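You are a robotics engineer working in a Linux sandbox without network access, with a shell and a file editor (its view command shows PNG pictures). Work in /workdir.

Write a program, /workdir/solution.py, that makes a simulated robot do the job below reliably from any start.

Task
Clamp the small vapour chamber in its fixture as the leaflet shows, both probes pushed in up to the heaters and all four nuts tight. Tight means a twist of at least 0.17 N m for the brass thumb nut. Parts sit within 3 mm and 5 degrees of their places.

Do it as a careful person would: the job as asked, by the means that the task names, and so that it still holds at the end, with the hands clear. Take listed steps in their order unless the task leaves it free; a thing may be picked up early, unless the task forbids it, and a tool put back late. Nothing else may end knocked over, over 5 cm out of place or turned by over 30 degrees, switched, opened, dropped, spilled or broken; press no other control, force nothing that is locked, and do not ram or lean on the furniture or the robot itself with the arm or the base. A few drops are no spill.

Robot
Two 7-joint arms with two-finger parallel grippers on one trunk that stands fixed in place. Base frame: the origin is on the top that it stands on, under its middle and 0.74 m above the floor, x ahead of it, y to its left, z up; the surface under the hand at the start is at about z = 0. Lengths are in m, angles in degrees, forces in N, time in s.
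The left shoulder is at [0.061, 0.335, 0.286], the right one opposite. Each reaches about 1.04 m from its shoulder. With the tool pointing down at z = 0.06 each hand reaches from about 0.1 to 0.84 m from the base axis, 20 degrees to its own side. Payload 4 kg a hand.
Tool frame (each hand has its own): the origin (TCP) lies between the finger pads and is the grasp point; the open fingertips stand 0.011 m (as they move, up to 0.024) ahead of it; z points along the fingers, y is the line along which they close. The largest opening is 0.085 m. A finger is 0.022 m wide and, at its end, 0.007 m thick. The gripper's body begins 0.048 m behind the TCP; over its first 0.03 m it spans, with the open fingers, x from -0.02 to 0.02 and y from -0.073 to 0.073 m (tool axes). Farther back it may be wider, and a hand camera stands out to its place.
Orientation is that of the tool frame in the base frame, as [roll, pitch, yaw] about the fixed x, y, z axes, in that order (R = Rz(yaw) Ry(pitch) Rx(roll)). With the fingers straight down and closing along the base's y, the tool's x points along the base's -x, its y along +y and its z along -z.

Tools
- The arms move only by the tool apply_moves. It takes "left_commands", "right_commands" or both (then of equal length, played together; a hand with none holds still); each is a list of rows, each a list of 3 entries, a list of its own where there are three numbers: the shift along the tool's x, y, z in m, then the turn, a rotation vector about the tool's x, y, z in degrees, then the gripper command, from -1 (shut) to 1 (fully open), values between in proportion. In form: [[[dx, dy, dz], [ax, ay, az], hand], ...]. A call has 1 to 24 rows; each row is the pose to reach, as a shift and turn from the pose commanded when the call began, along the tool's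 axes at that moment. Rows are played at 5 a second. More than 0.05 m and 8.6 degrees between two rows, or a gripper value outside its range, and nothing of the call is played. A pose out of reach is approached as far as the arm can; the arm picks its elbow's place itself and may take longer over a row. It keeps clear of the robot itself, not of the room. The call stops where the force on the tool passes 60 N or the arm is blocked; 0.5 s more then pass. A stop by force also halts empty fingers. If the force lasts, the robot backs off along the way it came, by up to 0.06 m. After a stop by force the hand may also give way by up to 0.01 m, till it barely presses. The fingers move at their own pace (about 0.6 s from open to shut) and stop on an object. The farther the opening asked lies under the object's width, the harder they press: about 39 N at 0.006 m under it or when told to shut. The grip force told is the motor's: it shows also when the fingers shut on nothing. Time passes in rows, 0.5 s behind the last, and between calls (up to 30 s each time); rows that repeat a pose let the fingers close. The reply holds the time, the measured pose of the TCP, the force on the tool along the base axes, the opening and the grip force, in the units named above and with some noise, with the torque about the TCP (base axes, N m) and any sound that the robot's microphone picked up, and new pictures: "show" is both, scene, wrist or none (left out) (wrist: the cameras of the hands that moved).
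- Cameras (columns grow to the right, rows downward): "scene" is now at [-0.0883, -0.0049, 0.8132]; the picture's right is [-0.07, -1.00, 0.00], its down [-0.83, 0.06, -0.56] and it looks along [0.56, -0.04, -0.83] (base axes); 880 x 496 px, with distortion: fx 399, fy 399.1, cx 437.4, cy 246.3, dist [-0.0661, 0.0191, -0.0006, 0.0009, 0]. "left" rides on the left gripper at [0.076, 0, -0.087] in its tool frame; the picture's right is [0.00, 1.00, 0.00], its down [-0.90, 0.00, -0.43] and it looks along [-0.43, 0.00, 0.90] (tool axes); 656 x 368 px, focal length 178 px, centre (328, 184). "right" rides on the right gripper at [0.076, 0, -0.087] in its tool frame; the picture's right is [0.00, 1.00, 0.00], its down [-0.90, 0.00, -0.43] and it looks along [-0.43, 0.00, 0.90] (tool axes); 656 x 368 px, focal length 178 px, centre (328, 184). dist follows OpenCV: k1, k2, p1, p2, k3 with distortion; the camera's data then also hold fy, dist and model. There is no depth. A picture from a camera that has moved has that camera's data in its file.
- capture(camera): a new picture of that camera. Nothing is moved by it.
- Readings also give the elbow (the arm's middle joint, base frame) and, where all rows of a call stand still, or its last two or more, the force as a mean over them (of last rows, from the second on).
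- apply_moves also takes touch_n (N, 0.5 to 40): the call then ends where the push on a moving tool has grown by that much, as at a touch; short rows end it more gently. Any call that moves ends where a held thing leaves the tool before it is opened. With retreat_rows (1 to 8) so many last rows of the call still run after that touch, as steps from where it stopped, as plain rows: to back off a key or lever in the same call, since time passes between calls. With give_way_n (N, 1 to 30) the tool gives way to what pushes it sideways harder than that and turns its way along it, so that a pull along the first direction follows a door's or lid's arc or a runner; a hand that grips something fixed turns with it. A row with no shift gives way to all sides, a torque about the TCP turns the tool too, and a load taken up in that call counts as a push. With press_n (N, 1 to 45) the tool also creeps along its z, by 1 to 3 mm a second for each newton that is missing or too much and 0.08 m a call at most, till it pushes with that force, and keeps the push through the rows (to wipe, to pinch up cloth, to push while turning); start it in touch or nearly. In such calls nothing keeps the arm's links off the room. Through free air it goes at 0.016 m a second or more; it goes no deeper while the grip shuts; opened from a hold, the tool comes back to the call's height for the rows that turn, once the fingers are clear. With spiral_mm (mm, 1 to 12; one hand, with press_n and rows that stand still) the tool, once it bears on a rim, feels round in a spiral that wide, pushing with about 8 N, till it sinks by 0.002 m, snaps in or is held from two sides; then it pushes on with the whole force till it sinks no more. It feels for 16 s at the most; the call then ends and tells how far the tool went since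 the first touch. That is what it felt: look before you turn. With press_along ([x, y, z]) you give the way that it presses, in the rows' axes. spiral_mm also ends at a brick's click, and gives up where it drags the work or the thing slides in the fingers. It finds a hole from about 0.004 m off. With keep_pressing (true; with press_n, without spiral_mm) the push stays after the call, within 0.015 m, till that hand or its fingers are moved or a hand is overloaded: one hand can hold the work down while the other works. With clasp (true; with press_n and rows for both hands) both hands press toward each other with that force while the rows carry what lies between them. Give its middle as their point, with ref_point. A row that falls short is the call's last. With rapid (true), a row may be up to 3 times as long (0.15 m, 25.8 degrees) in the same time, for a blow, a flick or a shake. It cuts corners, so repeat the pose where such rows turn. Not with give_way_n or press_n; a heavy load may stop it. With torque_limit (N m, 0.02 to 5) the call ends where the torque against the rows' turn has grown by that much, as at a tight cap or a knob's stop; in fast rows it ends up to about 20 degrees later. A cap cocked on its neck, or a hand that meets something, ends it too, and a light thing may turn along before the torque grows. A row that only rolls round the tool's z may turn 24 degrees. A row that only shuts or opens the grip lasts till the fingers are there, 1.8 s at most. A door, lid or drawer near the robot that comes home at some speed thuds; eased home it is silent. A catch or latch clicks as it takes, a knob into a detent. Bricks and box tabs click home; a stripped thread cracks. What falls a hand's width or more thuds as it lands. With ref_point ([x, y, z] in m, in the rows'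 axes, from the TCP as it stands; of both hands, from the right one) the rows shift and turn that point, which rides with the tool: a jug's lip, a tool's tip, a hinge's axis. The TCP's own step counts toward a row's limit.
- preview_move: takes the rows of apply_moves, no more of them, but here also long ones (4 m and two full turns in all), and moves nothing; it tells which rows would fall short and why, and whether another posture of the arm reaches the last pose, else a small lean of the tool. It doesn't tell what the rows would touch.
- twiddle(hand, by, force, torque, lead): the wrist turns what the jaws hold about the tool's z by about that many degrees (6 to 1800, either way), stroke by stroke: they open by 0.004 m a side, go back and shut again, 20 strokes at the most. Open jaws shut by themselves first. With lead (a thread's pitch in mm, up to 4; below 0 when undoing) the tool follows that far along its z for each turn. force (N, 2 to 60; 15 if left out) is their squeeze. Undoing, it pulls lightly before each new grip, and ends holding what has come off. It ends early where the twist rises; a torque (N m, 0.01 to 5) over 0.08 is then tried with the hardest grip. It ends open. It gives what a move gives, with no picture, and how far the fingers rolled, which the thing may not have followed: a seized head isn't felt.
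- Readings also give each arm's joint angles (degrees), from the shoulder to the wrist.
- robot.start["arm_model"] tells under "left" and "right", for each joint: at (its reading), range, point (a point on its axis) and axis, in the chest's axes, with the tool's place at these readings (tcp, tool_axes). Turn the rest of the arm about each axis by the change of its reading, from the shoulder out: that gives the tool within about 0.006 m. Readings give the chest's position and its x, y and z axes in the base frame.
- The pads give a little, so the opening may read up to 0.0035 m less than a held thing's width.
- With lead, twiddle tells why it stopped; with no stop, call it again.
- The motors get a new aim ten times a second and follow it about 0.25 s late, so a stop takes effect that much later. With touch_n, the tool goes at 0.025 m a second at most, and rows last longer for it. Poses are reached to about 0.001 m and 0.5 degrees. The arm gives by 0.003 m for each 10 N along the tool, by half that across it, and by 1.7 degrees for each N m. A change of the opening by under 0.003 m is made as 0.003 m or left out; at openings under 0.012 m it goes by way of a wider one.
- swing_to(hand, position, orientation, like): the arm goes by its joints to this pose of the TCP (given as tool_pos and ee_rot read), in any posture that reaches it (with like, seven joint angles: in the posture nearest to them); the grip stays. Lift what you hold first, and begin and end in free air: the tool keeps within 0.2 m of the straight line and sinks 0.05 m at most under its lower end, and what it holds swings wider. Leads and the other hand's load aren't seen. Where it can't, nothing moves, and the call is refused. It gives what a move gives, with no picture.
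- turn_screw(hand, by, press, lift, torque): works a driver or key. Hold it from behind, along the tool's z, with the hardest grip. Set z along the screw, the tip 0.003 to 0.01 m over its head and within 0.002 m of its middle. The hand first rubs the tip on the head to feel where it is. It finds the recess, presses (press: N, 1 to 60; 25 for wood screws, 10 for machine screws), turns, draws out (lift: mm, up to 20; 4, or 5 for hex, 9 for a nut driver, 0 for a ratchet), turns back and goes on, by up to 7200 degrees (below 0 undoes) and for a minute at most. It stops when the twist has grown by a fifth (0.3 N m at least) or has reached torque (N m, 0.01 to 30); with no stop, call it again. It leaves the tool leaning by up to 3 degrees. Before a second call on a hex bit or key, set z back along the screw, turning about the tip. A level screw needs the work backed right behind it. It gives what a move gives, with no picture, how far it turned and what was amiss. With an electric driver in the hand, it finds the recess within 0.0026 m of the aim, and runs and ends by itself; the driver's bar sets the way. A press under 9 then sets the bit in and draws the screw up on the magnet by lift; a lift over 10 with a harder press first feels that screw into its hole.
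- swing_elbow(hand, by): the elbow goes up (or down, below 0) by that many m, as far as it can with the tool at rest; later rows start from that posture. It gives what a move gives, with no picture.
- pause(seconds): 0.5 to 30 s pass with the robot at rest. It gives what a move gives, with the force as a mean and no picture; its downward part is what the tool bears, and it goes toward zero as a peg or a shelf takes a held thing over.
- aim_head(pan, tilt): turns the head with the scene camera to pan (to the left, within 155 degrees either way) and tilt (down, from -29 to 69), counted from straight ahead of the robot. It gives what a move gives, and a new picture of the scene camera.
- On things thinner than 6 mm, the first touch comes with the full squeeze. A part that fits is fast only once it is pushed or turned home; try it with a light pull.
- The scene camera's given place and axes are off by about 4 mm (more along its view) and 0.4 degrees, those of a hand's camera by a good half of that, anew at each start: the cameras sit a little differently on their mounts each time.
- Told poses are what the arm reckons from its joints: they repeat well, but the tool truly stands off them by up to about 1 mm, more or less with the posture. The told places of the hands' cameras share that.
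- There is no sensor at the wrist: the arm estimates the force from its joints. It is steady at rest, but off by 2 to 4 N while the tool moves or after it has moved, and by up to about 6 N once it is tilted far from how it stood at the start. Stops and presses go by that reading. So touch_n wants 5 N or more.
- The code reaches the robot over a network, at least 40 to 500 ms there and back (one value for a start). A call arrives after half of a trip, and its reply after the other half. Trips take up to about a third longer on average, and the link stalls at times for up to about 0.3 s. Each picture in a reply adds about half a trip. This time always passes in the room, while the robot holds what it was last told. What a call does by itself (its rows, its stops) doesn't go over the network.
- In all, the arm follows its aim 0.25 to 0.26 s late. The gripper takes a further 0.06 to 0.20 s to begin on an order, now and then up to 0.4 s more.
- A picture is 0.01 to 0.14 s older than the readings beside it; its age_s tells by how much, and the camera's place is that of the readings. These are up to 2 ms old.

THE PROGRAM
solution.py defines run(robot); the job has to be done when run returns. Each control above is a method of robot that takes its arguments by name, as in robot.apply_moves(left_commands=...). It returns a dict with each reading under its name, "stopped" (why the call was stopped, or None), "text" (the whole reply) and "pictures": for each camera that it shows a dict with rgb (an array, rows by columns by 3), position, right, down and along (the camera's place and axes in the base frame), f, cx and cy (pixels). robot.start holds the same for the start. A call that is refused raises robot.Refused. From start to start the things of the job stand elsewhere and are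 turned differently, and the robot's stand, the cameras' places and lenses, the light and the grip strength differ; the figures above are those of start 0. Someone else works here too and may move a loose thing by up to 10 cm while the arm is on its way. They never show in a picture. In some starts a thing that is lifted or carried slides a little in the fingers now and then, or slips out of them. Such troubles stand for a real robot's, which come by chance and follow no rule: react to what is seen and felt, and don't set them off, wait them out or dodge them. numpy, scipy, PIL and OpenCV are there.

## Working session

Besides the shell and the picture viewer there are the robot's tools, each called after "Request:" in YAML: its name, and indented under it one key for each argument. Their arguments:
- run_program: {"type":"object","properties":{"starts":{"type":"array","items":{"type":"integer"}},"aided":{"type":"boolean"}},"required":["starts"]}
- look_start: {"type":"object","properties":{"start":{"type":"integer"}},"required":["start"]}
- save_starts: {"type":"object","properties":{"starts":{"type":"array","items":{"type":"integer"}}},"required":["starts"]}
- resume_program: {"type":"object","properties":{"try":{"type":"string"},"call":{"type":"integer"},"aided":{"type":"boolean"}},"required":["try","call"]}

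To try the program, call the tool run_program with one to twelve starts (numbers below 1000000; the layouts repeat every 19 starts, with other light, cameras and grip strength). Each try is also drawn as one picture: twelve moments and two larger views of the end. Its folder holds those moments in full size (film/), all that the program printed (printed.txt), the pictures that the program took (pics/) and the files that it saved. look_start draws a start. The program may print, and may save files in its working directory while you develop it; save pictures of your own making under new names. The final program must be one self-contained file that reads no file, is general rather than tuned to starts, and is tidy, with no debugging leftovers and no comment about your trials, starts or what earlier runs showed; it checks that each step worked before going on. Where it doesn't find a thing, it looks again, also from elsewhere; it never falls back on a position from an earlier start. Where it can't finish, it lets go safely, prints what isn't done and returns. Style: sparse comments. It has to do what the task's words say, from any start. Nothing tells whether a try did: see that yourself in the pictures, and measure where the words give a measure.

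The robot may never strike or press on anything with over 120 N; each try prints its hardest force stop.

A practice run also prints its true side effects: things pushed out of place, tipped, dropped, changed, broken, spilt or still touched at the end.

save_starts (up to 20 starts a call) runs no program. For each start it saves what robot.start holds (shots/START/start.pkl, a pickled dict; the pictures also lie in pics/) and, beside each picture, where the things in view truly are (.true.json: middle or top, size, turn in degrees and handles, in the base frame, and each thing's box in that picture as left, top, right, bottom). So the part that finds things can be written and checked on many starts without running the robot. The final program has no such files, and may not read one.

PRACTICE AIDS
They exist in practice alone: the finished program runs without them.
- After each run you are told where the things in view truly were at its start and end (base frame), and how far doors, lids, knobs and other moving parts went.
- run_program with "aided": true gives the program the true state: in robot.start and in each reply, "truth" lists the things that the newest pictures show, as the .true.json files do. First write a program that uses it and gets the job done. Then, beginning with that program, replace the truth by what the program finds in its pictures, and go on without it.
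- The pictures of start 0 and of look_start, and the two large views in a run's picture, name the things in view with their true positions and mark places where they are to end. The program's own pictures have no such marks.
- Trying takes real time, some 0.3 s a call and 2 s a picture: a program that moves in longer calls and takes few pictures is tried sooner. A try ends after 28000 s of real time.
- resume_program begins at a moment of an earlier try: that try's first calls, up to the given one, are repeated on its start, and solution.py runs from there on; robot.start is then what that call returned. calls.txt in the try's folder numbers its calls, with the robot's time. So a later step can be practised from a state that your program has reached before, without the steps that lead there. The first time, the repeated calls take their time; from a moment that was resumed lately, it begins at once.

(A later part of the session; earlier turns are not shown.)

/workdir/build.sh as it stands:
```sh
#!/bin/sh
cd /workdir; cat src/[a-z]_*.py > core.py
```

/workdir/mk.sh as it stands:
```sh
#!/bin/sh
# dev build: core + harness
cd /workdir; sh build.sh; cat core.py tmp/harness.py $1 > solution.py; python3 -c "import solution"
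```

```bash
cd /workdir && cat src/b_wstudy.py; sed -i 's/j.bench=Bench(F,Lf);/j.bench=Bench(F,Lf,[(0,0)]+[a.shoulder[:2] for a in j.arms]);/' tmp/mock.py; sh build.sh; (OMP_NUM_THREADS=1 timeout 550 python3 tmp/mock.py 0 1 2 3 5 > tmp/m1.txt 2>&1 &  OMP_NUM_THREADS=1 timeout 550 python3 tmp/mock.py 6 7 8 9 12 > tmp/m2.txt 2>&1; wait); cat tmp/m1.txt tmp/m2.txt
```

```text
# ---------------------------------------------------------------- parts that have fallen

# What known things look like; a shiny one may show any colour.
LOOKS = ("mat", "shiny", "red", "yellow", "pale", "black")


def widened(mask):
    return cv2.dilate(mask.astype(np.uint8), np.ones((5, 5), np.uint8)) > 0


def blot(kind, view, boxes, looks):
    """A map of a view: above 0 where it shows what may be an unknown part of this kind, below 0 where it does not."""
    colours, labels = view.colours, view.cover(boxes, [LOOKS.index(look) for look in looks])
    near = {look: widened(labels == n) for n, look in enumerate(LOOKS)}
    known = np.any([near[look] & colours[look] for look in LOOKS[2:]], 0) | (labels > 0) & (colours["black"] | colours["red"])
    own = colours[COLOUR[kind]] & ~(known & colours["red"] & (kind != "cradle"))
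    own = cv2.morphologyEx(own.astype(np.uint8), cv2.MORPH_OPEN, np.ones((2, 2), np.uint8))
    own = cv2.morphologyEx(own, cv2.MORPH_CLOSE, np.ones((5, 5), np.uint8))
    if kind != "sink":
        cv2.drawContours(own, cv2.findContours(own * ~known, cv2.RETR_EXTERNAL, cv2.CHAIN_APPROX_SIMPLE)[0], -1, 1, -1)
    doubtful = near["shiny"] | near.get(COLOUR[kind], False) | widened(view.cover(view.screens))
    picture = np.select([colours["mat"] & (own == 0), doubtful, own > 0, known], [-1.5, 0, 1, -1], 0.7 if kind in (*SHINY, "sleeve") else 0.2)
    if kind == "sleeve":
        # Its side takes on the green of the mat, and on the grey plate only its brightness tells.
        depth, value = (channel / (cv2.medianBlur(np.uint8(channel.clip(0, 255)), 61) + 1.0) for channel in (255 * view.depth, view.value))
        picture[colours["mat"] & near["mat"] & (depth < 0.65)] = 0.5
        picture[colours["pale"] & near["pale"] & ~near["shiny"] & (value > 1.15)] = 1
    return picture


def block(centre, reach, count):
    """A lattice of points in space."""
    ticks = [np.linspace(c - r, c + r, n) for c, r, n in zip(centre, np.broadcast_to(reach, 3), np.broadcast_to(count, 3))]
    return np.stack(np.meshgrid(*ticks, indexing="ij"), -1)


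def votes(points, views, blots):
    """What the blot of each view says of points in space, and whether it sees them."""
    flat, shape = points.reshape(-1, 3), (len(views), *points.shape[:-1])
    seen = np.array([view.sees(flat) for view in views]).reshape(shape)
    return np.array([b[view.at(flat)] for view, b in zip(views, blots)]).reshape(shape) * seen, seen


def likely_spots(kind, spot, views, blots, ground):
    """The places near a spot on which the blots of the views meet, the likeliest first."""
    half = SHAPES[kind].half
    points = block((spot[0], spot[1], 54), (180, 180, 52), (91, 91, 27))
    said, seen = votes(points, views, blots)
    mass = np.clip(said.sum(0) / np.maximum(seen.sum(0), 2) - 0.4, 0, 0.5)
    mass *= points[..., 2] < ground(points[:, :, :1]) + 1.5 * norm(half)
    mass = ndimage.gaussian_filter(mass, half.mean() / 7, mode="constant") / (1 + (norm((points - spot)[..., :2], axis=-1) / 150) ** 2)
    while mass.max() > 0.015:
        centre = points.reshape(-1, 3)[mass.argmax()]
        mass[norm(points - centre, axis=-1) < norm(half) + 8] = 0
        yield centre


@functools.cache
def facets(kind):
    """Points on the faces of a part, and for each the outward area that it stands for."""
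    ticks = (-0.88, -0.33, 0.33, 0.88)
    if SYMMETRY[kind]:
        unit = [(np.roll((s, a, b), k), np.roll(s * X, k) / 4) for k in range(3) for s in (1, -1) for a in ticks for b in ticks]
    else:
        unit = [((*r * out, s), s * Z / 8) for out in circle(1, 12) for r in (0.5, 0.9) for s in (1, -1)]
        unit += [((*out, z), np.r_[out, 0] / 4) for out in circle(1, 12) for z in ticks]
    points, areas = np.array(unit).transpose(1, 0, 2)
    boxes = SHAPES[kind].boxes[:1 + (kind in ("sink", "nut"))]
    return (np.concatenate([apply(b, points) for b in boxes]),
            np.concatenate([areas * np.linalg.det(b) / np.diag(b)[:3] for b in boxes]))


def distinct(kind, poses):
    """The poses that are not turned much like an earlier one."""
    kept = []
    for pose in poses:
        if all(norm(turn_between(nearest_twin(kind, pose, other), other)) > 12 for other in kept):
            kept.append(pose)
            yield pose


def lookalikes(part):
    """The poses in which a part has about the same outline."""
    turns = [moved(np.eye(4), turn=turn) for turn in Rotation.create_group("O").as_rotvec(degrees=True)]
    half = part.shape.half
    return distinct(part.kind, [part.pose @ turn for turn in turns if np.allclose(np.abs(apply(turn, half)), half, atol=2)])


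def outline_poses(kind, centre, views, blots):
    """Poses near a point in which a part's outline best fills its blots: some for each of its stances, and some at any tilt."""
    half, count = SHAPES[kind].half, 45
    reach = 1.3 * norm(half) + 12
    grid = block(centre, reach, count)
    fields = [ndimage.gaussian_filter(said - 2.0 * (grid[..., 2] < -4), 0.5) for said in votes(grid, views, blots)[0]]
    points, areas = facets(kind)

    def worth(turns, spots):
        turns, total = turns.as_matrix(), 0
        cells = (np.einsum("nij,kj->ink", turns, points) + (spots - centre + reach).T[..., None]) * (count - 1) / (2 * reach)
        for view, field in zip(views, fields):
            facing = np.einsum("nij,ni->nj", turns, view.eye - spots) @ areas.T - (points * areas).sum(1)
            front = facing > 0
            facing[front] *= ndimage.map_coordinates(field, cells[:, front], order=1, cval=-1.5)
            total += (facing * front).sum(1) / norm(view.eye - spots, axis=1)
        return total

    rng = np.random.default_rng(0)
    groups = [(Rotation.from_euler("xz", [(roll, a) for a in range(0, 360, 6)], degrees=True), Z, 5) for roll in STANCES[kind]]
    for turns, axes, wanted in groups + [(Rotation.random(400, rng), 1, 20)]:
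        spots = centre + rng.normal(0, 2, (len(turns), 3))
        best = worth(turns, spots)
        for n, spread in enumerate(np.geomspace(1, 0.05, 110)):
            if n == 45:
                keep = np.argsort(-best)[:120]
                turns, spots, best = turns[keep], spots[keep], best[keep]
            new_turns = Rotation.from_rotvec(rng.normal(0, 0.25 * spread, spots.shape) * axes) * turns
            new_spots = spots + rng.normal(0, 0.15 * half.max() * spread, spots.shape)
            scores = worth(new_turns, new_spots)
            better = scores > best
            turns[better], spots[better], best[better] = new_turns[better], new_spots[better], scores[better]
        poses = (moved(frame(*spots[n]), turn=turns[n].as_rotvec(degrees=True)) for n in np.argsort(-best))
        yield from itertools.islice(distinct(kind, poses), wanted)


def rating(kind, pose, views, blots):
    """How well several views agree with a part in about that pose that fills its blots."""
    total, (points, areas) = 0.0, facets(kind)
    for view, b in zip(views, blots):
        near = fit(SHAPES[kind], pose, [view], (0.5, 0.5, 0, 0, 0, 0), 1.5)
        inner = apply(near, 0.9 * points)
        weights = np.maximum(((apply(inv(near), view.eye) - points) * areas).sum(1), 0) * view.sees(inner) + 1e-9
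        beyond = np.average(b[view.at(inner)] < 0, weights=weights)
        total += likeness(kind, near, view) * (1 - beyond) * (b[surroundings(kind, near, view)] < 0.3).mean() ** (1 + (kind == "sink"))
    return total / max(1.8, sum(np.sqrt(shown(kind, pose, view)) for view in views))


def examined(kind, pose, views, blots, things):
    """A part fitted to the views from that pose, and rated. One that lies flat on one of the things is the likelier."""
    pose, square = nearest_twin(kind, pose, np.eye(4)), resting(kind, pose)
    for reach in np.arange(3, SHAPES[kind].half.max() / 6 + 3, 4)[::-1]:
        pose = fit(SHAPES[kind], pose, views, (4, 4, 4, 12 * (not square), 12 * (not square), 12), reach)
    score, inside = rating(kind, pose, views, blots), np.abs(inv(things) @ pose[:, 3])[:, :3] < 1
    heights = pose[2, 3] - rest_height(kind, pose) - corners(things[inside[:, :2].all(1)])[..., 2].max(1)
    lift = min(heights, key=abs, default=np.inf)
    if square and abs(lift) < 3.5:
        pose = moved(pose, -lift * Z)
    else:
        score *= 0.85 if gap(pose @ SHAPES[kind].boxes, things) < 4 and heights.max(initial=-9) > -4 else 0.5
    return Part(kind, pose, score, studied=True)


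def study(kind, spot, views, blots, seats, things, ground):
    """Finds a part near a spot, however it lies, from several views.

    seats are poses that it may have slid into, things what it may lie on; ground tells how high those reach.
    """
    seated = [fit(SHAPES[kind], pose, views, (0.7, 0.7, 1, 1, 1, 1), 2) for pose in seats]
    parts = [Part(kind, pose, rating(kind, pose, views, blots), studied=True) for pose in seated]
    parts = [part for part in parts if part.score > 0.4]
    for centre in itertools.islice(likely_spots(kind, spot, views, blots, ground), 4):
        parts += [examined(kind, pose, views, blots, things) for pose in outline_poses(kind, centre, views, blots)]
        best = max(parts, key=lambda part: part.score)
        parts += [examined(kind, pose, views, blots, things) for pose in lookalikes(best)]
        if best.score > 0.4:
            break
    return max(parts, key=lambda part: part.score * (0.8 if kind == "sink" and part.pose[2, 2] < 0 else 1), default=None)
layout 0 15
   heater [925. -48.] left cost 19.3 tilt 45.0 45.0 w 20 to [665. 105.  12.] rows 15
   audit views 3
   robot 460 cpu 18
layout 1 15
   chamber [751. -18.] right cost 14.6 tilt 15.0 15.0 w 80 to [320.  64.   2.] rows 29
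   sink [ 866. -177.] right cost 14.1 tilt 15.0 15.0 w 50 to [260.  62.   4.] rows 37
   audit views 3
   robot 470 cpu 20
layout 2 15
   audit views 3
   robot 448 cpu 16
layout 3 15
   nut [ 227. -426.] right cost 11.0 tilt 15.0 15.0 w 25 to [ 304. -412.    8.] rows 6
   audit views 3
   robot 463 cpu 18
layout 5 15
   nut [ 152. -297.] left cost 14.7 tilt 15.0 15.0 w 25 to [ 206. -240.    8.] rows 6
   audit views 3
   robot 491 cpu 19
layout 6 15
   audit views 3
   robot 427 cpu 16
layout 7 15
   audit views 3
   robot 477 cpu 15
layout 8 15
   audit views 3
   robot 462 cpu 17
layout 9 15
   cradle [900.  90.] left cost 15.6 tilt 30.0 30.0 w 80 to [246.  87.   9.] rows 37
   sink [ 833. -114.] right cost 13.3 tilt 30.0 30.0 w 80 to [247. 117.   4.] rows 36
   audit views 3
   robot 477 cpu 22
layout 12 15
   audit views 3
   robot 433 cpu 17
```

```bash
cd /workdir && sh mk.sh
```

```text
(no output)
```

Request:
run_program:
  starts: [0,1,3,4,8,9,12,14,15,16,17,18]
  aided: true

```text
start 0: the program ran to its end; ended at 1737 s after 650 calls; force stops 0; side effects: none; picture: runs/019_start0/film.png
truly, at the start (base frame, m): heater cradle middle [0.624, 0.157, 0.009], turned -161.0 degrees; copper heater middle [0.693, -0.185, 0.012], turned 174.0 degrees; thermocouple probe middle [0.349, 0.038, 0.008], turned 49.0 degrees; copper heater middle [0.925, -0.048, 0.012], turned 72.0 degrees; thermocouple probe middle [0.192, -0.032, 0.008], turned -65.0 degrees; small vapour chamber middle [0.683, 0.009, 0.002], turned -152.0 degrees; flanged heat sink middle [0.788, -0.274, 0.016], turned -72.0 degrees; spacer sleeve middle [0.214, 0.123, 0.013], turned -36.0 degrees; spacer sleeve middle [0.211, 0.048, 0.013], turned -14.0 degrees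; spacer sleeve middle [0.521, 0.115, 0.013], turned -80.0 degrees; spacer sleeve middle [0.395, 0.148, 0.013], turned -21.0 degrees; brass thumb nut middle [0.162, -0.209, 0.009], turned 17.0 degrees; brass thumb nut middle [0.146, -0.107, 0.009], turned 130.0 degrees; brass thumb nut middle [0.231, -0.131, 0.009], turned -53.0 degrees; brass thumb nut middle [0.291, -0.108, 0.009], turned -14.0 degrees; test stack leaflet middle [0.42, -0.272, 0.133], turned 180.0 degrees
truly, at the end (base frame, m): thermocouple probe middle [0.53, -0.021, 0.02], turned -180.0 degrees; thermocouple probe middle [0.49, -0.021, 0.02], turned -180.0 degrees; flanged heat sink middle [0.51, -0.069, 0.061], turned 0.0 degrees; spacer sleeve middle [0.448, -0.041, 0.066], turned -69.0 degrees; spacer sleeve middle [0.447, -0.098, 0.066], turned -43.0 degrees; spacer sleeve middle [0.572, -0.042, 0.066], turned -96.0 degrees; spacer sleeve middle [0.572, -0.098, 0.066], turned -52.0 degrees; brass thumb nut middle [0.448, -0.042, 0.088], turned -16.0 degrees; brass thumb nut middle [0.572, -0.098, 0.088], turned 157.0 degrees; brass thumb nut middle [0.448, -0.098, 0.088], turned -83.0 degrees; brass thumb nut middle [0.572, -0.042, 0.088], turned -46.0 degrees; wiring chart middle [0.51, -0.561, 0.133], turned 0.0 degrees; test stack leaflet middle [0.429, -0.269, 0.133], turned 179.0 degrees
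Trying again: the probe 1 does not go in.
The stack is built and clamped.

start 1: the program ran to its end; ended at 2347 s after 1007 calls; force stops 2, the hardest at 60 N; side effects: none; picture: runs/019_start1/film.png
truly, at the start (base frame, m): heater cradle middle [0.729, 0.073, 0.009], turned 151.0 degrees; copper heater middle [0.552, 0.145, 0.012], turned 167.0 degrees; thermocouple probe middle [0.103, -0.103, 0.008], turned 53.0 degrees; copper heater middle [0.594, 0.097, 0.012], turned 172.0 degrees; thermocouple probe middle [0.338, 0.168, 0.008], turned -141.0 degrees; small vapour chamber middle [0.744, -0.017, 0.002], turned 170.0 degrees; flanged heat sink middle [0.866, -0.177, 0.016], turned -165.0 degrees; spacer sleeve middle [0.425, 0.151, 0.013], turned -55.0 degrees; spacer sleeve middle [0.18, -0.262, 0.013], turned 103.0 degrees; spacer sleeve middle [0.465, 0.079, 0.013], turned -25.0 degrees; spacer sleeve middle [0.388, -0.139, 0.013], turned 25.0 degrees; brass thumb nut middle [0.175, -0.191, 0.009], turned -107.0 degrees; brass thumb nut middle [0.524, -0.175, 0.009], turned -121.0 degrees; brass thumb nut middle [0.219, -0.073, 0.009], turned 109.0 degrees; brass thumb nut middle [0.342, -0.159, 0.009], turned -80.0 degrees; test stack leaflet middle [0.522, -0.317, 0.133], turned -180.0 degrees
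truly, at the end (base frame, m): heater cradle middle [0.51, -0.07, 0.021], turned 180.0 degrees; thermocouple probe middle [0.489, -0.021, 0.02], turned -180.0 degrees; thermocouple probe middle [0.53, -0.021, 0.02], turned -180.0 degrees; flanged heat sink middle [0.511, -0.069, 0.061], turned -180.0 degrees; spacer sleeve middle [0.572, -0.098, 0.066], turned -84.0 degrees; spacer sleeve middle [0.447, -0.042, 0.066], turned 132.0 degrees; spacer sleeve middle [0.571, -0.042, 0.066], turned -39.0 degrees; spacer sleeve middle [0.447, -0.098, 0.066], turned 11.0 degrees; brass thumb nut middle [0.448, -0.042, 0.088], turned -128.0 degrees; brass thumb nut middle [0.572, -0.042, 0.088], turned -138.0 degrees; brass thumb nut middle [0.572, -0.098, 0.088], turned 60.0 degrees; brass thumb nut middle [0.448, -0.098, 0.088], turned -96.0 degrees; wiring chart middle [0.51, -0.561, 0.133], turned 0.0 degrees; test stack leaflet middle [0.522, -0.317, 0.133], turned -180.0 degrees
Trying again: the part has slipped out of the fingers.
Trying again: no sink is to be found.
Trying again: the part has slipped out of the fingers.
The heat sink is not seen in its seat.
Trying again: the part has slipped out of the fingers.
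Trying again: the sink is stuck.
Trying again: the sink is stuck.
The stack is built and clamped.

start 3: the program ran to its end; ended at 1983 s after 661 calls; force stops 0; side effects: none; picture: runs/019_start3/film.png
truly, at the start (base frame, m): heater cradle middle [0.186, 0.18, 0.009], turned -50.0 degrees; copper heater middle [0.122, -0.022, 0.012], turned 2.0 degrees; thermocouple probe middle [0.453, -0.544, 0.008], turned 60.0 degrees; copper heater middle [0.379, -0.027, 0.012], turned -151.0 degrees; thermocouple probe middle [0.152, -0.185, 0.008], turned 145.0 degrees; small vapour chamber middle [0.245, 0.062, 0.002], turned -106.0 degrees; flanged heat sink middle [0.489, 0.205, 0.016], turned -109.0 degrees; spacer sleeve middle [0.413, 0.025, 0.013], turned -52.0 degrees; spacer sleeve middle [0.419, -0.092, 0.013], turned -89.0 degrees; spacer sleeve middle [0.411, -0.344, 0.013], turned 152.0 degrees; spacer sleeve middle [0.305, -0.382, 0.013], turned 22.0 degrees; brass thumb nut middle [0.186, -0.266, 0.009], turned 117.0 degrees; brass thumb nut middle [0.276, -0.291, 0.009], turned 169.0 degrees; brass thumb nut middle [0.227, -0.426, 0.009], turned -40.0 degrees; brass thumb nut middle [0.262, -0.352, 0.009], turned -74.0 degrees; test stack leaflet middle [0.564, -0.131, 0.133], turned -89.0 degrees
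truly, at the end (base frame, m): thermocouple probe middle [0.271, -0.16, 0.02], turned -90.0 degrees; thermocouple probe middle [0.271, -0.12, 0.02], turned -90.0 degrees; flanged heat sink middle [0.32, -0.14, 0.061], turned -90.0 degrees; spacer sleeve middle [0.348, -0.078, 0.066], turned -52.0 degrees; spacer sleeve middle [0.292, -0.078, 0.066], turned -29.0 degrees; spacer sleeve middle [0.348, -0.201, 0.066], turned -178.0 degrees; spacer sleeve middle [0.292, -0.202, 0.066], turned 112.0 degrees; brass thumb nut middle [0.348, -0.078, 0.088], turned 143.0 degrees; brass thumb nut middle [0.292, -0.078, 0.088], turned 146.0 degrees; brass thumb nut middle [0.292, -0.202, 0.088], turned -34.0 degrees; brass thumb nut middle [0.348, -0.202, 0.088], turned -77.0 degrees
Trying again: the nut 1 does not go in.
The stack is built and clamped.

start 4: the program ran to its end; ended at 1700 s after 639 calls; force stops 0; side effects: none; picture: runs/019_start4/film.png
truly, at the start (base frame, m): heater cradle middle [0.238, 0.166, 0.009], turned 37.0 degrees; copper heater middle [0.477, 0.159, 0.012], turned 47.0 degrees; thermocouple probe middle [0.219, -0.154, 0.008], turned 140.0 degrees; copper heater middle [0.341, 0.469, 0.012], turned 96.0 degrees; thermocouple probe middle [0.203, -0.297, 0.008], turned 23.0 degrees; small vapour chamber middle [0.382, 0.215, 0.014], turned -97.0 degrees; flanged heat sink middle [0.556, 0.328, 0.016], turned 11.0 degrees; spacer sleeve middle [0.45, -0.194, 0.013], turned 89.0 degrees; spacer sleeve middle [0.45, -0.234, 0.013], turned 2.0 degrees; spacer sleeve middle [0.223, -0.027, 0.013], turned -63.0 degrees; spacer sleeve middle [0.416, -0.45, 0.013], turned -101.0 degrees; brass thumb nut middle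 [0.478, -0.075, 0.009], turned 35.0 degrees; brass thumb nut middle [0.368, -0.338, 0.009], turned 159.0 degrees; brass thumb nut middle [0.391, -0.187, 0.009], turned -57.0 degrees; brass thumb nut middle [0.33, -0.243, 0.009], turned 58.0 degrees; test stack leaflet middle [0.612, -0.004, 0.133], turned -91.0 degrees
truly, at the end (base frame, m): heater cradle middle [0.37, 0.01, 0.021], turned 90.0 degrees; thermocouple probe middle [0.321, 0.03, 0.02], turned -90.0 degrees; thermocouple probe middle [0.321, -0.009, 0.02], turned -90.0 degrees; flanged heat sink middle [0.37, 0.01, 0.061], turned -90.0 degrees; spacer sleeve middle [0.398, -0.051, 0.066], turned 106.0 degrees; spacer sleeve middle [0.398, 0.072, 0.066], turned 30.0 degrees; spacer sleeve middle [0.342, 0.073, 0.066], turned -32.0 degrees; spacer sleeve middle [0.342, -0.052, 0.066], turned -41.0 degrees; brass thumb nut middle [0.342, 0.072, 0.088], turned 44.0 degrees; brass thumb nut middle [0.342, -0.052, 0.088], turned -175.0 degrees; brass thumb nut middle [0.398, -0.052, 0.088], turned -54.0 degrees; brass thumb nut middle [0.398, 0.072, 0.088], turned 54.0 degrees
The stack is built and clamped.

start 8: the program ran to its end; ended at 3282 s after 720 calls; force stops 0; side effects: none; picture: runs/019_start8/film.png
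truly, at the start (base frame, m): heater cradle middle [0.193, 0.173, 0.009], turned -132.0 degrees; copper heater middle [0.292, 0.167, 0.012], turned 96.0 degrees; thermocouple probe middle [0.308, -0.168, 0.008], turned 66.0 degrees; copper heater middle [0.308, 0.291, 0.012], turned -113.0 degrees; thermocouple probe middle [0.086, -0.063, 0.008], turned 37.0 degrees; small vapour chamber middle [0.442, 0.186, 0.002], turned -72.0 degrees; flanged heat sink middle [0.485, 0.364, 0.016], turned 170.0 degrees; spacer sleeve middle [0.1, -0.233, 0.013], turned 9.0 degrees; spacer sleeve middle [0.101, -0.14, 0.013], turned 98.0 degrees; spacer sleeve middle [0.152, -0.074, 0.013], turned -96.0 degrees; spacer sleeve middle [0.453, -0.023, 0.013], turned 93.0 degrees; brass thumb nut middle [0.495, -0.283, 0.009], turned -52.0 degrees; brass thumb nut middle [0.296, -0.249, 0.009], turned 89.0 degrees; brass thumb nut middle [0.392, -0.257, 0.009], turned -112.0 degrees; brass thumb nut middle [0.473, -0.167, 0.009], turned 37.0 degrees; test stack leaflet middle [0.621, 0.027, 0.133], turned -89.0 degrees
truly, at the end (base frame, m): heater cradle middle [0.37, 0.01, 0.021], turned -90.0 degrees; thermocouple probe middle [0.321, -0.01, 0.02], turned -90.0 degrees; thermocouple probe middle [0.321, 0.029, 0.02], turned -89.0 degrees; flanged heat sink middle [0.37, 0.009, 0.061], turned 90.0 degrees; spacer sleeve middle [0.342, -0.052, 0.066], turned 53.0 degrees; spacer sleeve middle [0.398, -0.052, 0.066], turned 157.0 degrees; spacer sleeve middle [0.398, 0.072, 0.066], turned -53.0 degrees; spacer sleeve middle [0.342, 0.072, 0.066], turned 48.0 degrees; brass thumb nut middle [0.342, -0.052, 0.088], turned -36.0 degrees; brass thumb nut middle [0.398, 0.072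, 0.088], turned 99.0 degrees; brass thumb nut middle [0.398, -0.052, 0.088], turned -97.0 degrees; brass thumb nut middle [0.342, 0.072, 0.088], turned 53.0 degrees
Trying again: the probe 1 does not go in.
Trying again: the nut 2 does not get tight.
Trying again: the nut 4 does not get tight.
The stack is built and clamped.

start 9: the program ran to its end; ended at 1814 s after 587 calls; force stops 0; side effects: none; picture: runs/019_start9/film.png
truly, at the start (base frame, m): heater cradle middle [0.9, 0.09, 0.009], turned 70.0 degrees; copper heater middle [0.724, -0.187, 0.012], turned -160.0 degrees; thermocouple probe middle [0.338, 0.128, 0.008], turned 18.0 degrees; copper heater middle [0.676, 0.107, 0.012], turned 100.0 degrees; thermocouple probe middle [0.058, -0.125, 0.008], turned 85.0 degrees; small vapour chamber middle [0.683, -0.005, 0.002], turned 150.0 degrees; flanged heat sink middle [0.833, -0.114, 0.016], turned 65.0 degrees; spacer sleeve middle [0.562, -0.16, 0.013], turned -123.0 degrees; spacer sleeve middle [0.171, -0.053, 0.013], turned -153.0 degrees; spacer sleeve middle [0.256, -0.067, 0.013], turned -178.0 degrees; spacer sleeve middle [0.128, -0.062, 0.013], turned 114.0 degrees; brass thumb nut middle [0.228, -0.116, 0.009], turned -96.0 degrees; brass thumb nut middle [0.43, 0.166, 0.009], turned -68.0 degrees; brass thumb nut middle [0.372, -0.068, 0.009], turned 101.0 degrees; brass thumb nut middle [0.391, 0.034, 0.009], turned -78.0 degrees; test stack leaflet middle [0.474, -0.304, 0.133], turned 177.0 degrees
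truly, at the end (base frame, m): heater cradle middle [0.51, -0.07, 0.021], turned 0.0 degrees; copper heater middle [0.53, -0.071, 0.029], turned -90.0 degrees; thermocouple probe middle [0.531, -0.021, 0.02], turned -180.0 degrees; copper heater middle [0.491, -0.071, 0.029], turned 90.0 degrees; thermocouple probe middle [0.491, -0.021, 0.02], turned -180.0 degrees; small vapour chamber middle [0.503, -0.07, 0.043], turned 180.0 degrees; flanged heat sink middle [0.51, -0.069, 0.061], turned 180.0 degrees; spacer sleeve middle [0.572, -0.041, 0.066], turned -32.0 degrees; spacer sleeve middle [0.571, -0.098, 0.066], turned -168.0 degrees; spacer sleeve middle [0.448, -0.097, 0.066], turned 137.0 degrees; spacer sleeve middle [0.448, -0.042, 0.066], turned 69.0 degrees; brass thumb nut middle [0.448, -0.042, 0.088], turned -121.0 degrees; brass thumb nut middle [0.572, -0.098, 0.088], turned -114.0 degrees; brass thumb nut middle [0.572, -0.042, 0.088], turned 70.0 degrees; brass thumb nut middle [0.448, -0.098, 0.088], turned -95.0 degrees; wiring chart middle [0.51, -0.561, 0.133], turned 0.0 degrees
The stack is built and clamped.

start 12: the program ran to its end; ended at 1648 s after 583 calls; force stops 0; side effects: none; picture: runs/019_start12/film.png
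truly, at the start (base frame, m): heater cradle middle [0.714, 0.251, 0.009], turned -123.0 degrees; copper heater middle [0.646, 0.076, 0.012], turned -121.0 degrees; thermocouple probe middle [0.284, 0.092, 0.008], turned -178.0 degrees; copper heater middle [0.574, -0.173, 0.012], turned 67.0 degrees; thermocouple probe middle [0.113, -0.056, 0.008], turned -155.0 degrees; small vapour chamber middle [0.63, -0.02, 0.002], turned -178.0 degrees; flanged heat sink middle [0.788, -0.151, 0.016], turned -170.0 degrees; spacer sleeve middle [0.098, 0.017, 0.013], turned 50.0 degrees; spacer sleeve middle [0.071, -0.145, 0.013], turned -146.0 degrees; spacer sleeve middle [0.236, -0.04, 0.013], turned 158.0 degrees; spacer sleeve middle [0.232, 0.077, 0.013], turned 40.0 degrees; brass thumb nut middle [0.399, 0.092, 0.009], turned -121.0 degrees; brass thumb nut middle [0.293, 0.209, 0.009], turned -1.0 degrees; brass thumb nut middle [0.169, -0.059, 0.009], turned -13.0 degrees; brass thumb nut middle [0.169, -0.169, 0.009], turned -86.0 degrees; test stack leaflet middle [0.415, -0.32, 0.133], turned -179.0 degrees
truly, at the end (base frame, m): heater cradle middle [0.41, -0.07, 0.021], turned -180.0 degrees; thermocouple probe middle [0.431, -0.021, 0.02], turned -180.0 degrees; thermocouple probe middle [0.391, -0.021, 0.02], turned 180.0 degrees; flanged heat sink middle [0.41, -0.07, 0.061], turned 179.0 degrees; spacer sleeve middle [0.472, -0.097, 0.066], turned 5.0 degrees; spacer sleeve middle [0.347, -0.042, 0.066], turned 157.0 degrees; spacer sleeve middle [0.472, -0.042, 0.066], turned 128.0 degrees; spacer sleeve middle [0.348, -0.098, 0.066], turned 11.0 degrees; brass thumb nut middle [0.472, -0.042, 0.088], turned -155.0 degrees; brass thumb nut middle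 [0.348, -0.042, 0.088], turned -48.0 degrees; brass thumb nut middle [0.348, -0.098, 0.088], turned -60.0 degrees; brass thumb nut middle [0.472, -0.098, 0.088], turned -73.0 degrees; wiring chart middle [0.41, -0.561, 0.133], turned 0.0 degrees; test stack leaflet middle [0.415, -0.32, 0.133], turned -179.0 degrees
The stack is built and clamped.

start 14: the program ran to its end; ended at 1809 s after 585 calls; force stops 0; side effects: none; picture: runs/019_start14/film.png
truly, at the start (base frame, m): heater cradle middle [0.178, 0.163, 0.009], turned -177.0 degrees; copper heater middle [0.269, 0.471, 0.012], turned 93.0 degrees; thermocouple probe middle [0.269, -0.185, 0.008], turned 57.0 degrees; copper heater middle [0.44, 0.298, 0.012], turned 18.0 degrees; thermocouple probe middle [0.197, -0.08, 0.008], turned 174.0 degrees; small vapour chamber middle [0.326, 0.293, 0.002], turned -97.0 degrees; flanged heat sink middle [0.499, 0.471, 0.016], turned -118.0 degrees; spacer sleeve middle [0.451, 0.106, 0.013], turned -154.0 degrees; spacer sleeve middle [0.316, 0.202, 0.013], turned 34.0 degrees; spacer sleeve middle [0.366, -0.196, 0.013], turned -10.0 degrees; spacer sleeve middle [0.342, -0.138, 0.013], turned -127.0 degrees; brass thumb nut middle [0.463, -0.263, 0.009], turned 149.0 degrees; brass thumb nut middle [0.432, -0.123, 0.009], turned 124.0 degrees; brass thumb nut middle [0.49, -0.349, 0.009], turned -58.0 degrees; brass thumb nut middle [0.331, -0.302, 0.009], turned 95.0 degrees; test stack leaflet middle [0.62, 0.075, 0.133], turned -89.0 degrees
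truly, at the end (base frame, m): heater cradle middle [0.37, 0.06, 0.021], turned 90.0 degrees; thermocouple probe middle [0.321, 0.04, 0.02], turned -90.0 degrees; thermocouple probe middle [0.321, 0.079, 0.02], turned -90.0 degrees; flanged heat sink middle [0.37, 0.06, 0.061], turned 90.0 degrees; spacer sleeve middle [0.398, 0.122, 0.066], turned 115.0 degrees; spacer sleeve middle [0.342, 0.122, 0.066], turned 20.0 degrees; spacer sleeve middle [0.342, -0.002, 0.066], turned 20.0 degrees; spacer sleeve middle [0.398, -0.002, 0.066], turned -127.0 degrees; brass thumb nut middle [0.398, -0.002, 0.088], turned 166.0 degrees; brass thumb nut middle [0.342, 0.122, 0.088], turned 136.0 degrees; brass thumb nut middle [0.342, -0.002, 0.088], turned -28.0 degrees; brass thumb nut middle [0.398, 0.122, 0.088], turned 125.0 degrees
Trying again: the fingers closed to 0 mm on the chamber.
The stack is built and clamped.

start 15: the program ran to its end; ended at 1826 s after 676 calls; force stops 0; side effects: none; picture: runs/019_start15/film.png
truly, at the start (base frame, m): heater cradle middle [0.055, 0.181, 0.009], turned 7.0 degrees; copper heater middle [0.136, 0.119, 0.012], turned 111.0 degrees; thermocouple probe middle [0.132, 0.07, 0.008], turned 103.0 degrees; copper heater middle [0.225, 0.175, 0.012], turned 67.0 degrees; thermocouple probe middle [0.578, -0.278, 0.008], turned -101.0 degrees; small vapour chamber middle [0.407, 0.187, 0.01], turned -89.0 degrees; flanged heat sink middle [0.594, 0.322, 0.016], turned 157.0 degrees; spacer sleeve middle [0.398, -0.359, 0.013], turned 84.0 degrees; spacer sleeve middle [0.193, -0.219, 0.013], turned -114.0 degrees; spacer sleeve middle [0.407, -0.107, 0.013], turned -52.0 degrees; spacer sleeve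 middle [0.231, -0.333, 0.013], turned -69.0 degrees; brass thumb nut middle [0.115, -0.15, 0.009], turned 36.0 degrees; brass thumb nut middle [0.435, -0.287, 0.009], turned 60.0 degrees; brass thumb nut middle [0.309, -0.113, 0.009], turned 2.0 degrees; brass thumb nut middle [0.305, -0.237, 0.009], turned -134.0 degrees; test stack leaflet middle [0.564, 0.015, 0.133], turned -90.0 degrees
truly, at the end (base frame, m): heater cradle middle [0.37, 0.01, 0.021], turned 90.0 degrees; thermocouple probe middle [0.321, 0.031, 0.02], turned -90.0 degrees; thermocouple probe middle [0.321, -0.009, 0.02], turned -90.0 degrees; flanged heat sink middle [0.371, 0.01, 0.061], turned 90.0 degrees; spacer sleeve middle [0.341, -0.052, 0.066], turned 128.0 degrees; spacer sleeve middle [0.398, -0.051, 0.066], turned -114.0 degrees; spacer sleeve middle [0.342, 0.072, 0.066], turned -53.0 degrees; spacer sleeve middle [0.398, 0.072, 0.066], turned -67.0 degrees; brass thumb nut middle [0.342, -0.052, 0.088], turned 51.0 degrees; brass thumb nut middle [0.398, 0.072, 0.088], turned 89.0 degrees; brass thumb nut middle [0.342, 0.072, 0.088], turned 16.0 degrees; brass thumb nut middle [0.398, -0.052, 0.088], turned -134.0 degrees
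Trying again: the fingers closed to 0 mm on the chamber.
The stack is built and clamped.

start 16: the program ran to its end; ended at 1953 s after 633 calls; force stops 0; side effects: none; picture: runs/019_start16/film.png
truly, at the start (base frame, m): heater cradle middle [0.187, 0.034, 0.009], turned 102.0 degrees; copper heater middle [0.259, 0.315, 0.012], turned -100.0 degrees; thermocouple probe middle [0.351, -0.198, 0.008], turned 175.0 degrees; copper heater middle [0.325, 0.235, 0.012], turned 79.0 degrees; thermocouple probe middle [0.193, -0.207, 0.008], turned 160.0 degrees; small vapour chamber middle [0.447, 0.193, 0.002], turned -112.0 degrees; flanged heat sink middle [0.526, 0.387, 0.016], turned 84.0 degrees; spacer sleeve middle [0.468, -0.171, 0.013], turned -18.0 degrees; spacer sleeve middle [0.483, 0.111, 0.013], turned -55.0 degrees; spacer sleeve middle [0.381, -0.343, 0.013], turned -87.0 degrees; spacer sleeve middle [0.313, -0.427, 0.013], turned -168.0 degrees; brass thumb nut middle [0.404, -0.128, 0.009], turned 151.0 degrees; brass thumb nut middle [0.472, -0.025, 0.009], turned -94.0 degrees; brass thumb nut middle [0.286, -0.34, 0.009], turned 151.0 degrees; brass thumb nut middle [0.378, -0.292, 0.009], turned 148.0 degrees; test stack leaflet middle [0.614, 0.01, 0.133], turned -90.0 degrees
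truly, at the end (base frame, m): heater cradle middle [0.37, 0.01, 0.021], turned 90.0 degrees; thermocouple probe middle [0.321, 0.031, 0.02], turned -90.0 degrees; thermocouple probe middle [0.321, -0.01, 0.02], turned -90.0 degrees; flanged heat sink middle [0.371, 0.009, 0.061], turned 90.0 degrees; spacer sleeve middle [0.398, -0.052, 0.066], turned -3.0 degrees; spacer sleeve middle [0.342, 0.072, 0.066], turned -68.0 degrees; spacer sleeve middle [0.398, 0.073, 0.066], turned 23.0 degrees; spacer sleeve middle [0.341, -0.052, 0.066], turned -110.0 degrees; brass thumb nut middle [0.398, -0.052, 0.088], turned 155.0 degrees; brass thumb nut middle [0.342, 0.072, 0.088], turned -81.0 degrees; brass thumb nut middle [0.342, -0.052, 0.088], turned 153.0 degrees; brass thumb nut middle [0.398, 0.072, 0.088], turned 180.0 degrees
Trying again: the fingers closed to 0 mm on the heater.
Trying again: the heat sink does not go in.
The stack is built and clamped.

start 17: the program ran to its end; ended at 3518 s after 766 calls; force stops 0; side effects: none; picture: runs/019_start17/film.png
truly, at the start (base frame, m): heater cradle middle [0.133, -0.054, 0.009], turned 81.0 degrees; copper heater middle [0.254, 0.059, 0.012], turned 42.0 degrees; thermocouple probe middle [0.304, -0.225, 0.008], turned -91.0 degrees; copper heater middle [0.248, 0.004, 0.012], turned -25.0 degrees; thermocouple probe middle [0.365, -0.52, 0.008], turned -66.0 degrees; small vapour chamber middle [0.439, 0.075, 0.002], turned -116.0 degrees; flanged heat sink middle [0.541, 0.293, 0.016], turned -135.0 degrees; spacer sleeve middle [0.437, -0.319, 0.013], turned -27.0 degrees; spacer sleeve middle [0.459, -0.41, 0.013], turned -167.0 degrees; spacer sleeve middle [0.355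, -0.355, 0.013], turned -8.0 degrees; spacer sleeve middle [0.256, -0.36, 0.013], turned 180.0 degrees; brass thumb nut middle [0.452, -0.081, 0.009], turned -160.0 degrees; brass thumb nut middle [0.234, -0.137, 0.009], turned -139.0 degrees; brass thumb nut middle [0.226, -0.29, 0.009], turned -19.0 degrees; brass thumb nut middle [0.403, -0.242, 0.009], turned -48.0 degrees; test stack leaflet middle [0.605, -0.065, 0.133], turned -89.0 degrees
truly, at the end (base frame, m): heater cradle middle [0.371, -0.089, 0.021], turned 90.0 degrees; thermocouple probe middle [0.321, -0.069, 0.02], turned -90.0 degrees; thermocouple probe middle [0.321, -0.109, 0.02], turned -90.0 degrees; flanged heat sink middle [0.37, -0.09, 0.061], turned 90.0 degrees; spacer sleeve middle [0.342, -0.152, 0.066], turned -25.0 degrees; spacer sleeve middle [0.398, -0.152, 0.066], turned -114.0 degrees; spacer sleeve middle [0.342, -0.028, 0.066], turned 36.0 degrees; spacer sleeve middle [0.398, -0.028, 0.066], turned -91.0 degrees; brass thumb nut middle [0.342, -0.028, 0.088], turned 173.0 degrees; brass thumb nut middle [0.398, -0.028, 0.088], turned -153.0 degrees; brass thumb nut middle [0.342, -0.152, 0.088], turned -23.0 degrees; brass thumb nut middle [0.398, -0.152, 0.088], turned -55.0 degrees
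Trying again: the cradle does not go in.
Trying again: the part has slipped out of the fingers.
Trying again: the fingers closed to 0 mm on the sleeve.
Trying again: the nut 2 does not get tight.
The stack is built and clamped.

start 18: the program ran to its end; ended at 3815 s after 734 calls; force stops 0; side effects: none; picture: runs/019_start18/film.png
truly, at the start (base frame, m): heater cradle middle [0.214, 0.047, 0.009], turned -6.0 degrees; copper heater middle [0.469, 0.188, 0.012], turned 62.0 degrees; thermocouple probe middle [0.536, -0.33, 0.008], turned -109.0 degrees; copper heater middle [0.464, 0.046, 0.012], turned 79.0 degrees; thermocouple probe middle [0.456, -0.155, 0.008], turned 131.0 degrees; small vapour chamber middle [0.394, 0.14, 0.015], turned -103.0 degrees; flanged heat sink middle [0.392, 0.297, 0.016], turned 177.0 degrees; spacer sleeve middle [0.477, -0.07, 0.013], turned -140.0 degrees; spacer sleeve middle [0.365, -0.357, 0.013], turned 92.0 degrees; spacer sleeve middle [0.274, -0.234, 0.013], turned 38.0 degrees; spacer sleeve middle [0.247, -0.32, 0.013], turned -50.0 degrees; brass thumb nut middle [0.359, -0.503, 0.009], turned -156.0 degrees; brass thumb nut middle [0.211, -0.254, 0.009], turned -42.0 degrees; brass thumb nut middle [0.32, -0.556, 0.009], turned 119.0 degrees; brass thumb nut middle [0.171, -0.398, 0.009], turned 6.0 degrees; test stack leaflet middle [0.609, -0.052, 0.133], turned -89.0 degrees
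truly, at the end (base frame, m): heater cradle middle [0.371, -0.09, 0.021], turned -90.0 degrees; thermocouple probe middle [0.321, -0.11, 0.02], turned -90.0 degrees; thermocouple probe middle [0.321, -0.07, 0.02], turned -90.0 degrees; flanged heat sink middle [0.371, -0.091, 0.061], turned 90.0 degrees; spacer sleeve middle [0.342, -0.028, 0.066], turned -141.0 degrees; spacer sleeve middle [0.342, -0.152, 0.066], turned 121.0 degrees; spacer sleeve middle [0.398, -0.152, 0.066], turned 58.0 degrees; spacer sleeve middle [0.398, -0.028, 0.066], turned -21.0 degrees; brass thumb nut middle [0.398, -0.028, 0.088], turned -125.0 degrees; brass thumb nut middle [0.342, -0.028, 0.088], turned -53.0 degrees; brass thumb nut middle [0.342, -0.152, 0.088], turned 174.0 degrees; brass thumb nut middle [0.398, -0.152, 0.088], turned 36.0 degrees
Trying again: the fingers closed to 0 mm on the chamber.
Trying again: the part has slipped out of the fingers.
Trying again: the nut 4 does not get tight.
Trying again: the nut 4 does not get tight.
The stack is built and clamped.
```

```bash
cd /workdir; for s in 8; do echo == $s; grep -n "twiddle\|TROUBLE\|screw\|insert nut" runs/019_start$s/trace.txt | cut -c1-250 | sed 's/  */ /g' | head -50; done
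```

```text
== 8
19: 154 227.6 TROUBLE in insert the probe 1 does not go in
55: 386 550.3 insert nut 1 [ 0.6 0.2 6.3 -0. 0.1 0. ] 
56: 387 614.7 . twiddle None {'fingers rolled': 1030.0, 'strokes': 6} [0.3426, 0.072, 0.1133] [-0.6, -0.4, -0.2] [0.0, -0.07, 0.06] 0.0376
57: 388 686.9 . twiddle None {'fingers rolled': 920.0, 'strokes': 6} [0.3425, 0.0722, 0.1114] [0.6, 0.5, -0.3] [-0.04, 0.16, -0.05] 0.0376
58: 389 764.8 . twiddle None {'fingers rolled': 487.0, 'strokes': 8} [0.3422, 0.0719, 0.1099] [0.1, -1.2, -0.3] [0.18, 0.05, -0.17] 0.0376
59: 390 826.6 . twiddle None {'fingers rolled': 483.0, 'strokes': 6} [0.3418, 0.0722, 0.1099] [0.5, -0.2, -0.2] [-0.03, 0.07, -0.03] 0.0376
60: 391 869.2 . twiddle the twist at the wrist rose to the torque asked for {'fingers rolled': 209.0, 'strokes': 6} [0.3425, 0.0729, 0.1103] [0.2, -0.2, -0.5] [0.1, -0.04, -0.07] 0.0368
61: 391 869.2 screw . 
64: 409 889.6 insert nut 2 [-0.4 -0.2 6.2 -0. -0. 0. ] 
65: 410 951.6 . twiddle None {'fingers rolled': 890.0, 'strokes': 6} [0.3986, -0.052, 0.1133] [-0.3, -0.4, -0.5] [0.06, -0.06, 0.01] 0.0376
66: 411 1023.5 . twiddle None {'fingers rolled': 900.0, 'strokes': 6} [0.3982, -0.0519, 0.1118] [0.0, -0.5, -0.2] [0.07, 0.1, 0.01] 0.0376
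67: 412 1094.7 . twiddle None {'fingers rolled': 685.0, 'strokes': 6} [0.3982, -0.0516, 0.1112] [-0.5, 0.2, -0.5] [-0.05, -0.25, -0.2] 0.0368
68: 413 1155.0 . twiddle None {'fingers rolled': 461.0, 'strokes': 8} [0.3985, -0.0519, 0.1107] [0.3, 0.7, -0.3] [-0.09, 0.0, -0.08] 0.0372
69: 414 1218.5 . twiddle None {'fingers rolled': 421.0, 'strokes': 6} [0.3983, -0.0523, 0.1116] [0.4, -0.1, 0.0] [-0.01, -0.01, 0.04] 0.038
70: 414 1218.5 TROUBLE in screw the nut 2 does not get tight
75: 436 1251.1 insert nut 2 [-0.3 0.1 0.2 -0.2 0.1 -0.1] 
76: 437 1263.6 . twiddle the twist at the wrist rose to the torque asked for {'fingers rolled': 17.0, 'strokes': 2} [0.3986, -0.0518, 0.1092] [0.9, 0.0, 0.0] [0.03, 0.05, 0.05] 0.0376
77: 437 1263.6 screw . 
82: 475 1312.2 insert nut 3 [-0. 0.7 6. 0.3 -0. -0.3] 
83: 476 1374.1 . twiddle None {'fingers rolled': 880.0, 'strokes': 6} [0.3977, 0.0718, 0.1115] [0.0, 0.2, 0.4] [-0.11, -0.1, 0.01] 0.038
84: 477 1445.1 . twiddle None {'fingers rolled': 900.0, 'strokes': 6} [0.3976, 0.072, 0.1107] [1.3, 1.1, 0.7] [-0.38, -0.14, 0.0] 0.038
85: 478 1500.4 . twiddle the twist at the wrist rose to the torque asked for {'fingers rolled': 500.0, 'strokes': 5} [0.3988, 0.0707, 0.1105] [-0.3, 1.1, -0.4] [-0.36, -0.2, 0.17] 0.038
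86: 478 1500.4 screw . 
89: 504 1535.3 insert nut 4 [ 0. -0.2 6. 0.2 0.1 -0.3] 
90: 505 1598.1 . twiddle None {'fingers rolled': 890.0, 'strokes': 6} [0.342, -0.0519, 0.1141] [-0.2, -0.3, -0.4] [0.15, -0.02, 0.06] 0.0376
91: 506 1669.7 . twiddle None {'fingers rolled': 900.0, 'strokes': 6} [0.3428, -0.0517, 0.1112] [0.2, -0.1, -1.2] [-0.05, 0.02, 0.12] 0.0376
92: 507 1738.5 . twiddle the twist at the wrist rose to the torque asked for {'fingers rolled': 429.0, 'strokes': 8} [0.3429, -0.0524, 0.1086] [1.5, -0.7, -1.2] [0.14, 0.25, 0.1] 0.0376
93: 507 1738.5 screw . 
97: 520 1754.8 insert nut 1 [-0.2 -0.5 0.2 -0.1 -0.2 0. ] 
98: 521 1820.1 . twiddle None {'fingers rolled': 781.0, 'strokes': 6} [0.3426, 0.0715, 0.1097] [-0.3, 0.3, -0.4] [-0.12, -0.14, 0.09] 0.038
99: 522 1906.9 . twiddle None {'fingers rolled': 531.0, 'strokes': 9} [0.3426, 0.0727, 0.109] [1.3, 0.1, 0.3] [0.05, 0.08, -0.02] 0.0376
100: 523 1966.9 . twiddle None {'fingers rolled': 610.0, 'strokes': 6} [0.3412, 0.0708, 0.1096] [0.8, 0.0, -0.4] [0.12, 0.16, -0.06] 0.0372
101: 524 2027.0 . twiddle None {'fingers rolled': 540.0, 'strokes': 6} [0.3428, 0.0725, 0.1094] [1.0, 0.6, 0.4] [-0.06, 0.16, -0.04] 0.038
102: 525 2050.7 . twiddle the twist at the wrist rose to the torque asked for {'fingers rolled': 50.0, 'strokes': 2} [0.3428, 0.0722, 0.1097] [1.2, 0.6, 0.2] [0.0, 0.32, -0.06] 0.0376
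103: 525 2050.7 screw . 
107: 537 2064.5 insert nut 2 [-0.4 -0.1 0.2 -0.2 -0.1 -0.2] 
108: 538 2129.8 . twiddle None {'fingers rolled': 801.0, 'strokes': 6} [0.3988, -0.0517, 0.1104] [1.8, -0.1, 0.1] [0.13, 0.25, -0.06] 0.0376
109: 539 2181.4 . twiddle the twist at the wrist rose to the torque asked for {'fingers rolled': 249.0, 'strokes': 6} [0.3985, -0.0519, 0.1107] [0.7, 0.2, -1.1] [-0.09, 0.18, -0.08] 0.0368
110: 539 2181.4 screw . 
114: 552 2197.6 insert nut 3 [-0.2 -0.3 0.2 0. 0. 0.2] 
115: 553 2261.1 . twiddle None {'fingers rolled': 602.0, 'strokes': 7} [0.3978, 0.072, 0.1095] [0.6, 0.4, -0.5] [0.02, 0.24, 0.04] 0.0368
116: 554 2325.0 . twiddle None {'fingers rolled': 341.0, 'strokes': 7} [0.3987, 0.0721, 0.109] [1.6, 0.9, -0.3] [-0.14, 0.37, 0.07] 0.038
117: 555 2384.8 . twiddle None {'fingers rolled': 340.0, 'strokes': 6} [0.3986, 0.0723, 0.1082] [1.3, 0.2, -0.2] [-0.1, 0.23, -0.03] 0.0376
118: 556 2404.9 . twiddle the twist at the wrist rose to the torque asked for {'fingers rolled': 2.0, 'strokes': 2} [0.3983, 0.0722, 0.1084] [2.6, 0.5, 0.6] [-0.09, 0.53, -0.12] 0.0368
119: 556 2404.9 screw . 
123: 568 2418.0 insert nut 4 [-0.3 -0.1 0.2 0.1 0.1 0. ] 
124: 569 2431.4 . twiddle the twist at the wrist rose to the torque asked for {'fingers rolled': 39.0, 'strokes': 2} [0.3419, -0.0524, 0.1087] [1.2, 0.5, 0.4] [-0.06, 0.03, -0.05] 0.0376
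125: 569 2431.4 screw . 
129: 581 2443.9 insert nut 1 [-0.2 -0.5 0.1 -0.1 -0. 0.2] 
130: 582 2490.7 . twiddle the twist at the wrist rose to the torque asked for {'fingers rolled': 566.0, 'strokes': 5} [0.3427, 0.0725, 0.1105] [1.3, 1.9, 1.0] [-0.23, 0.24, -0.01] 0.0376
```

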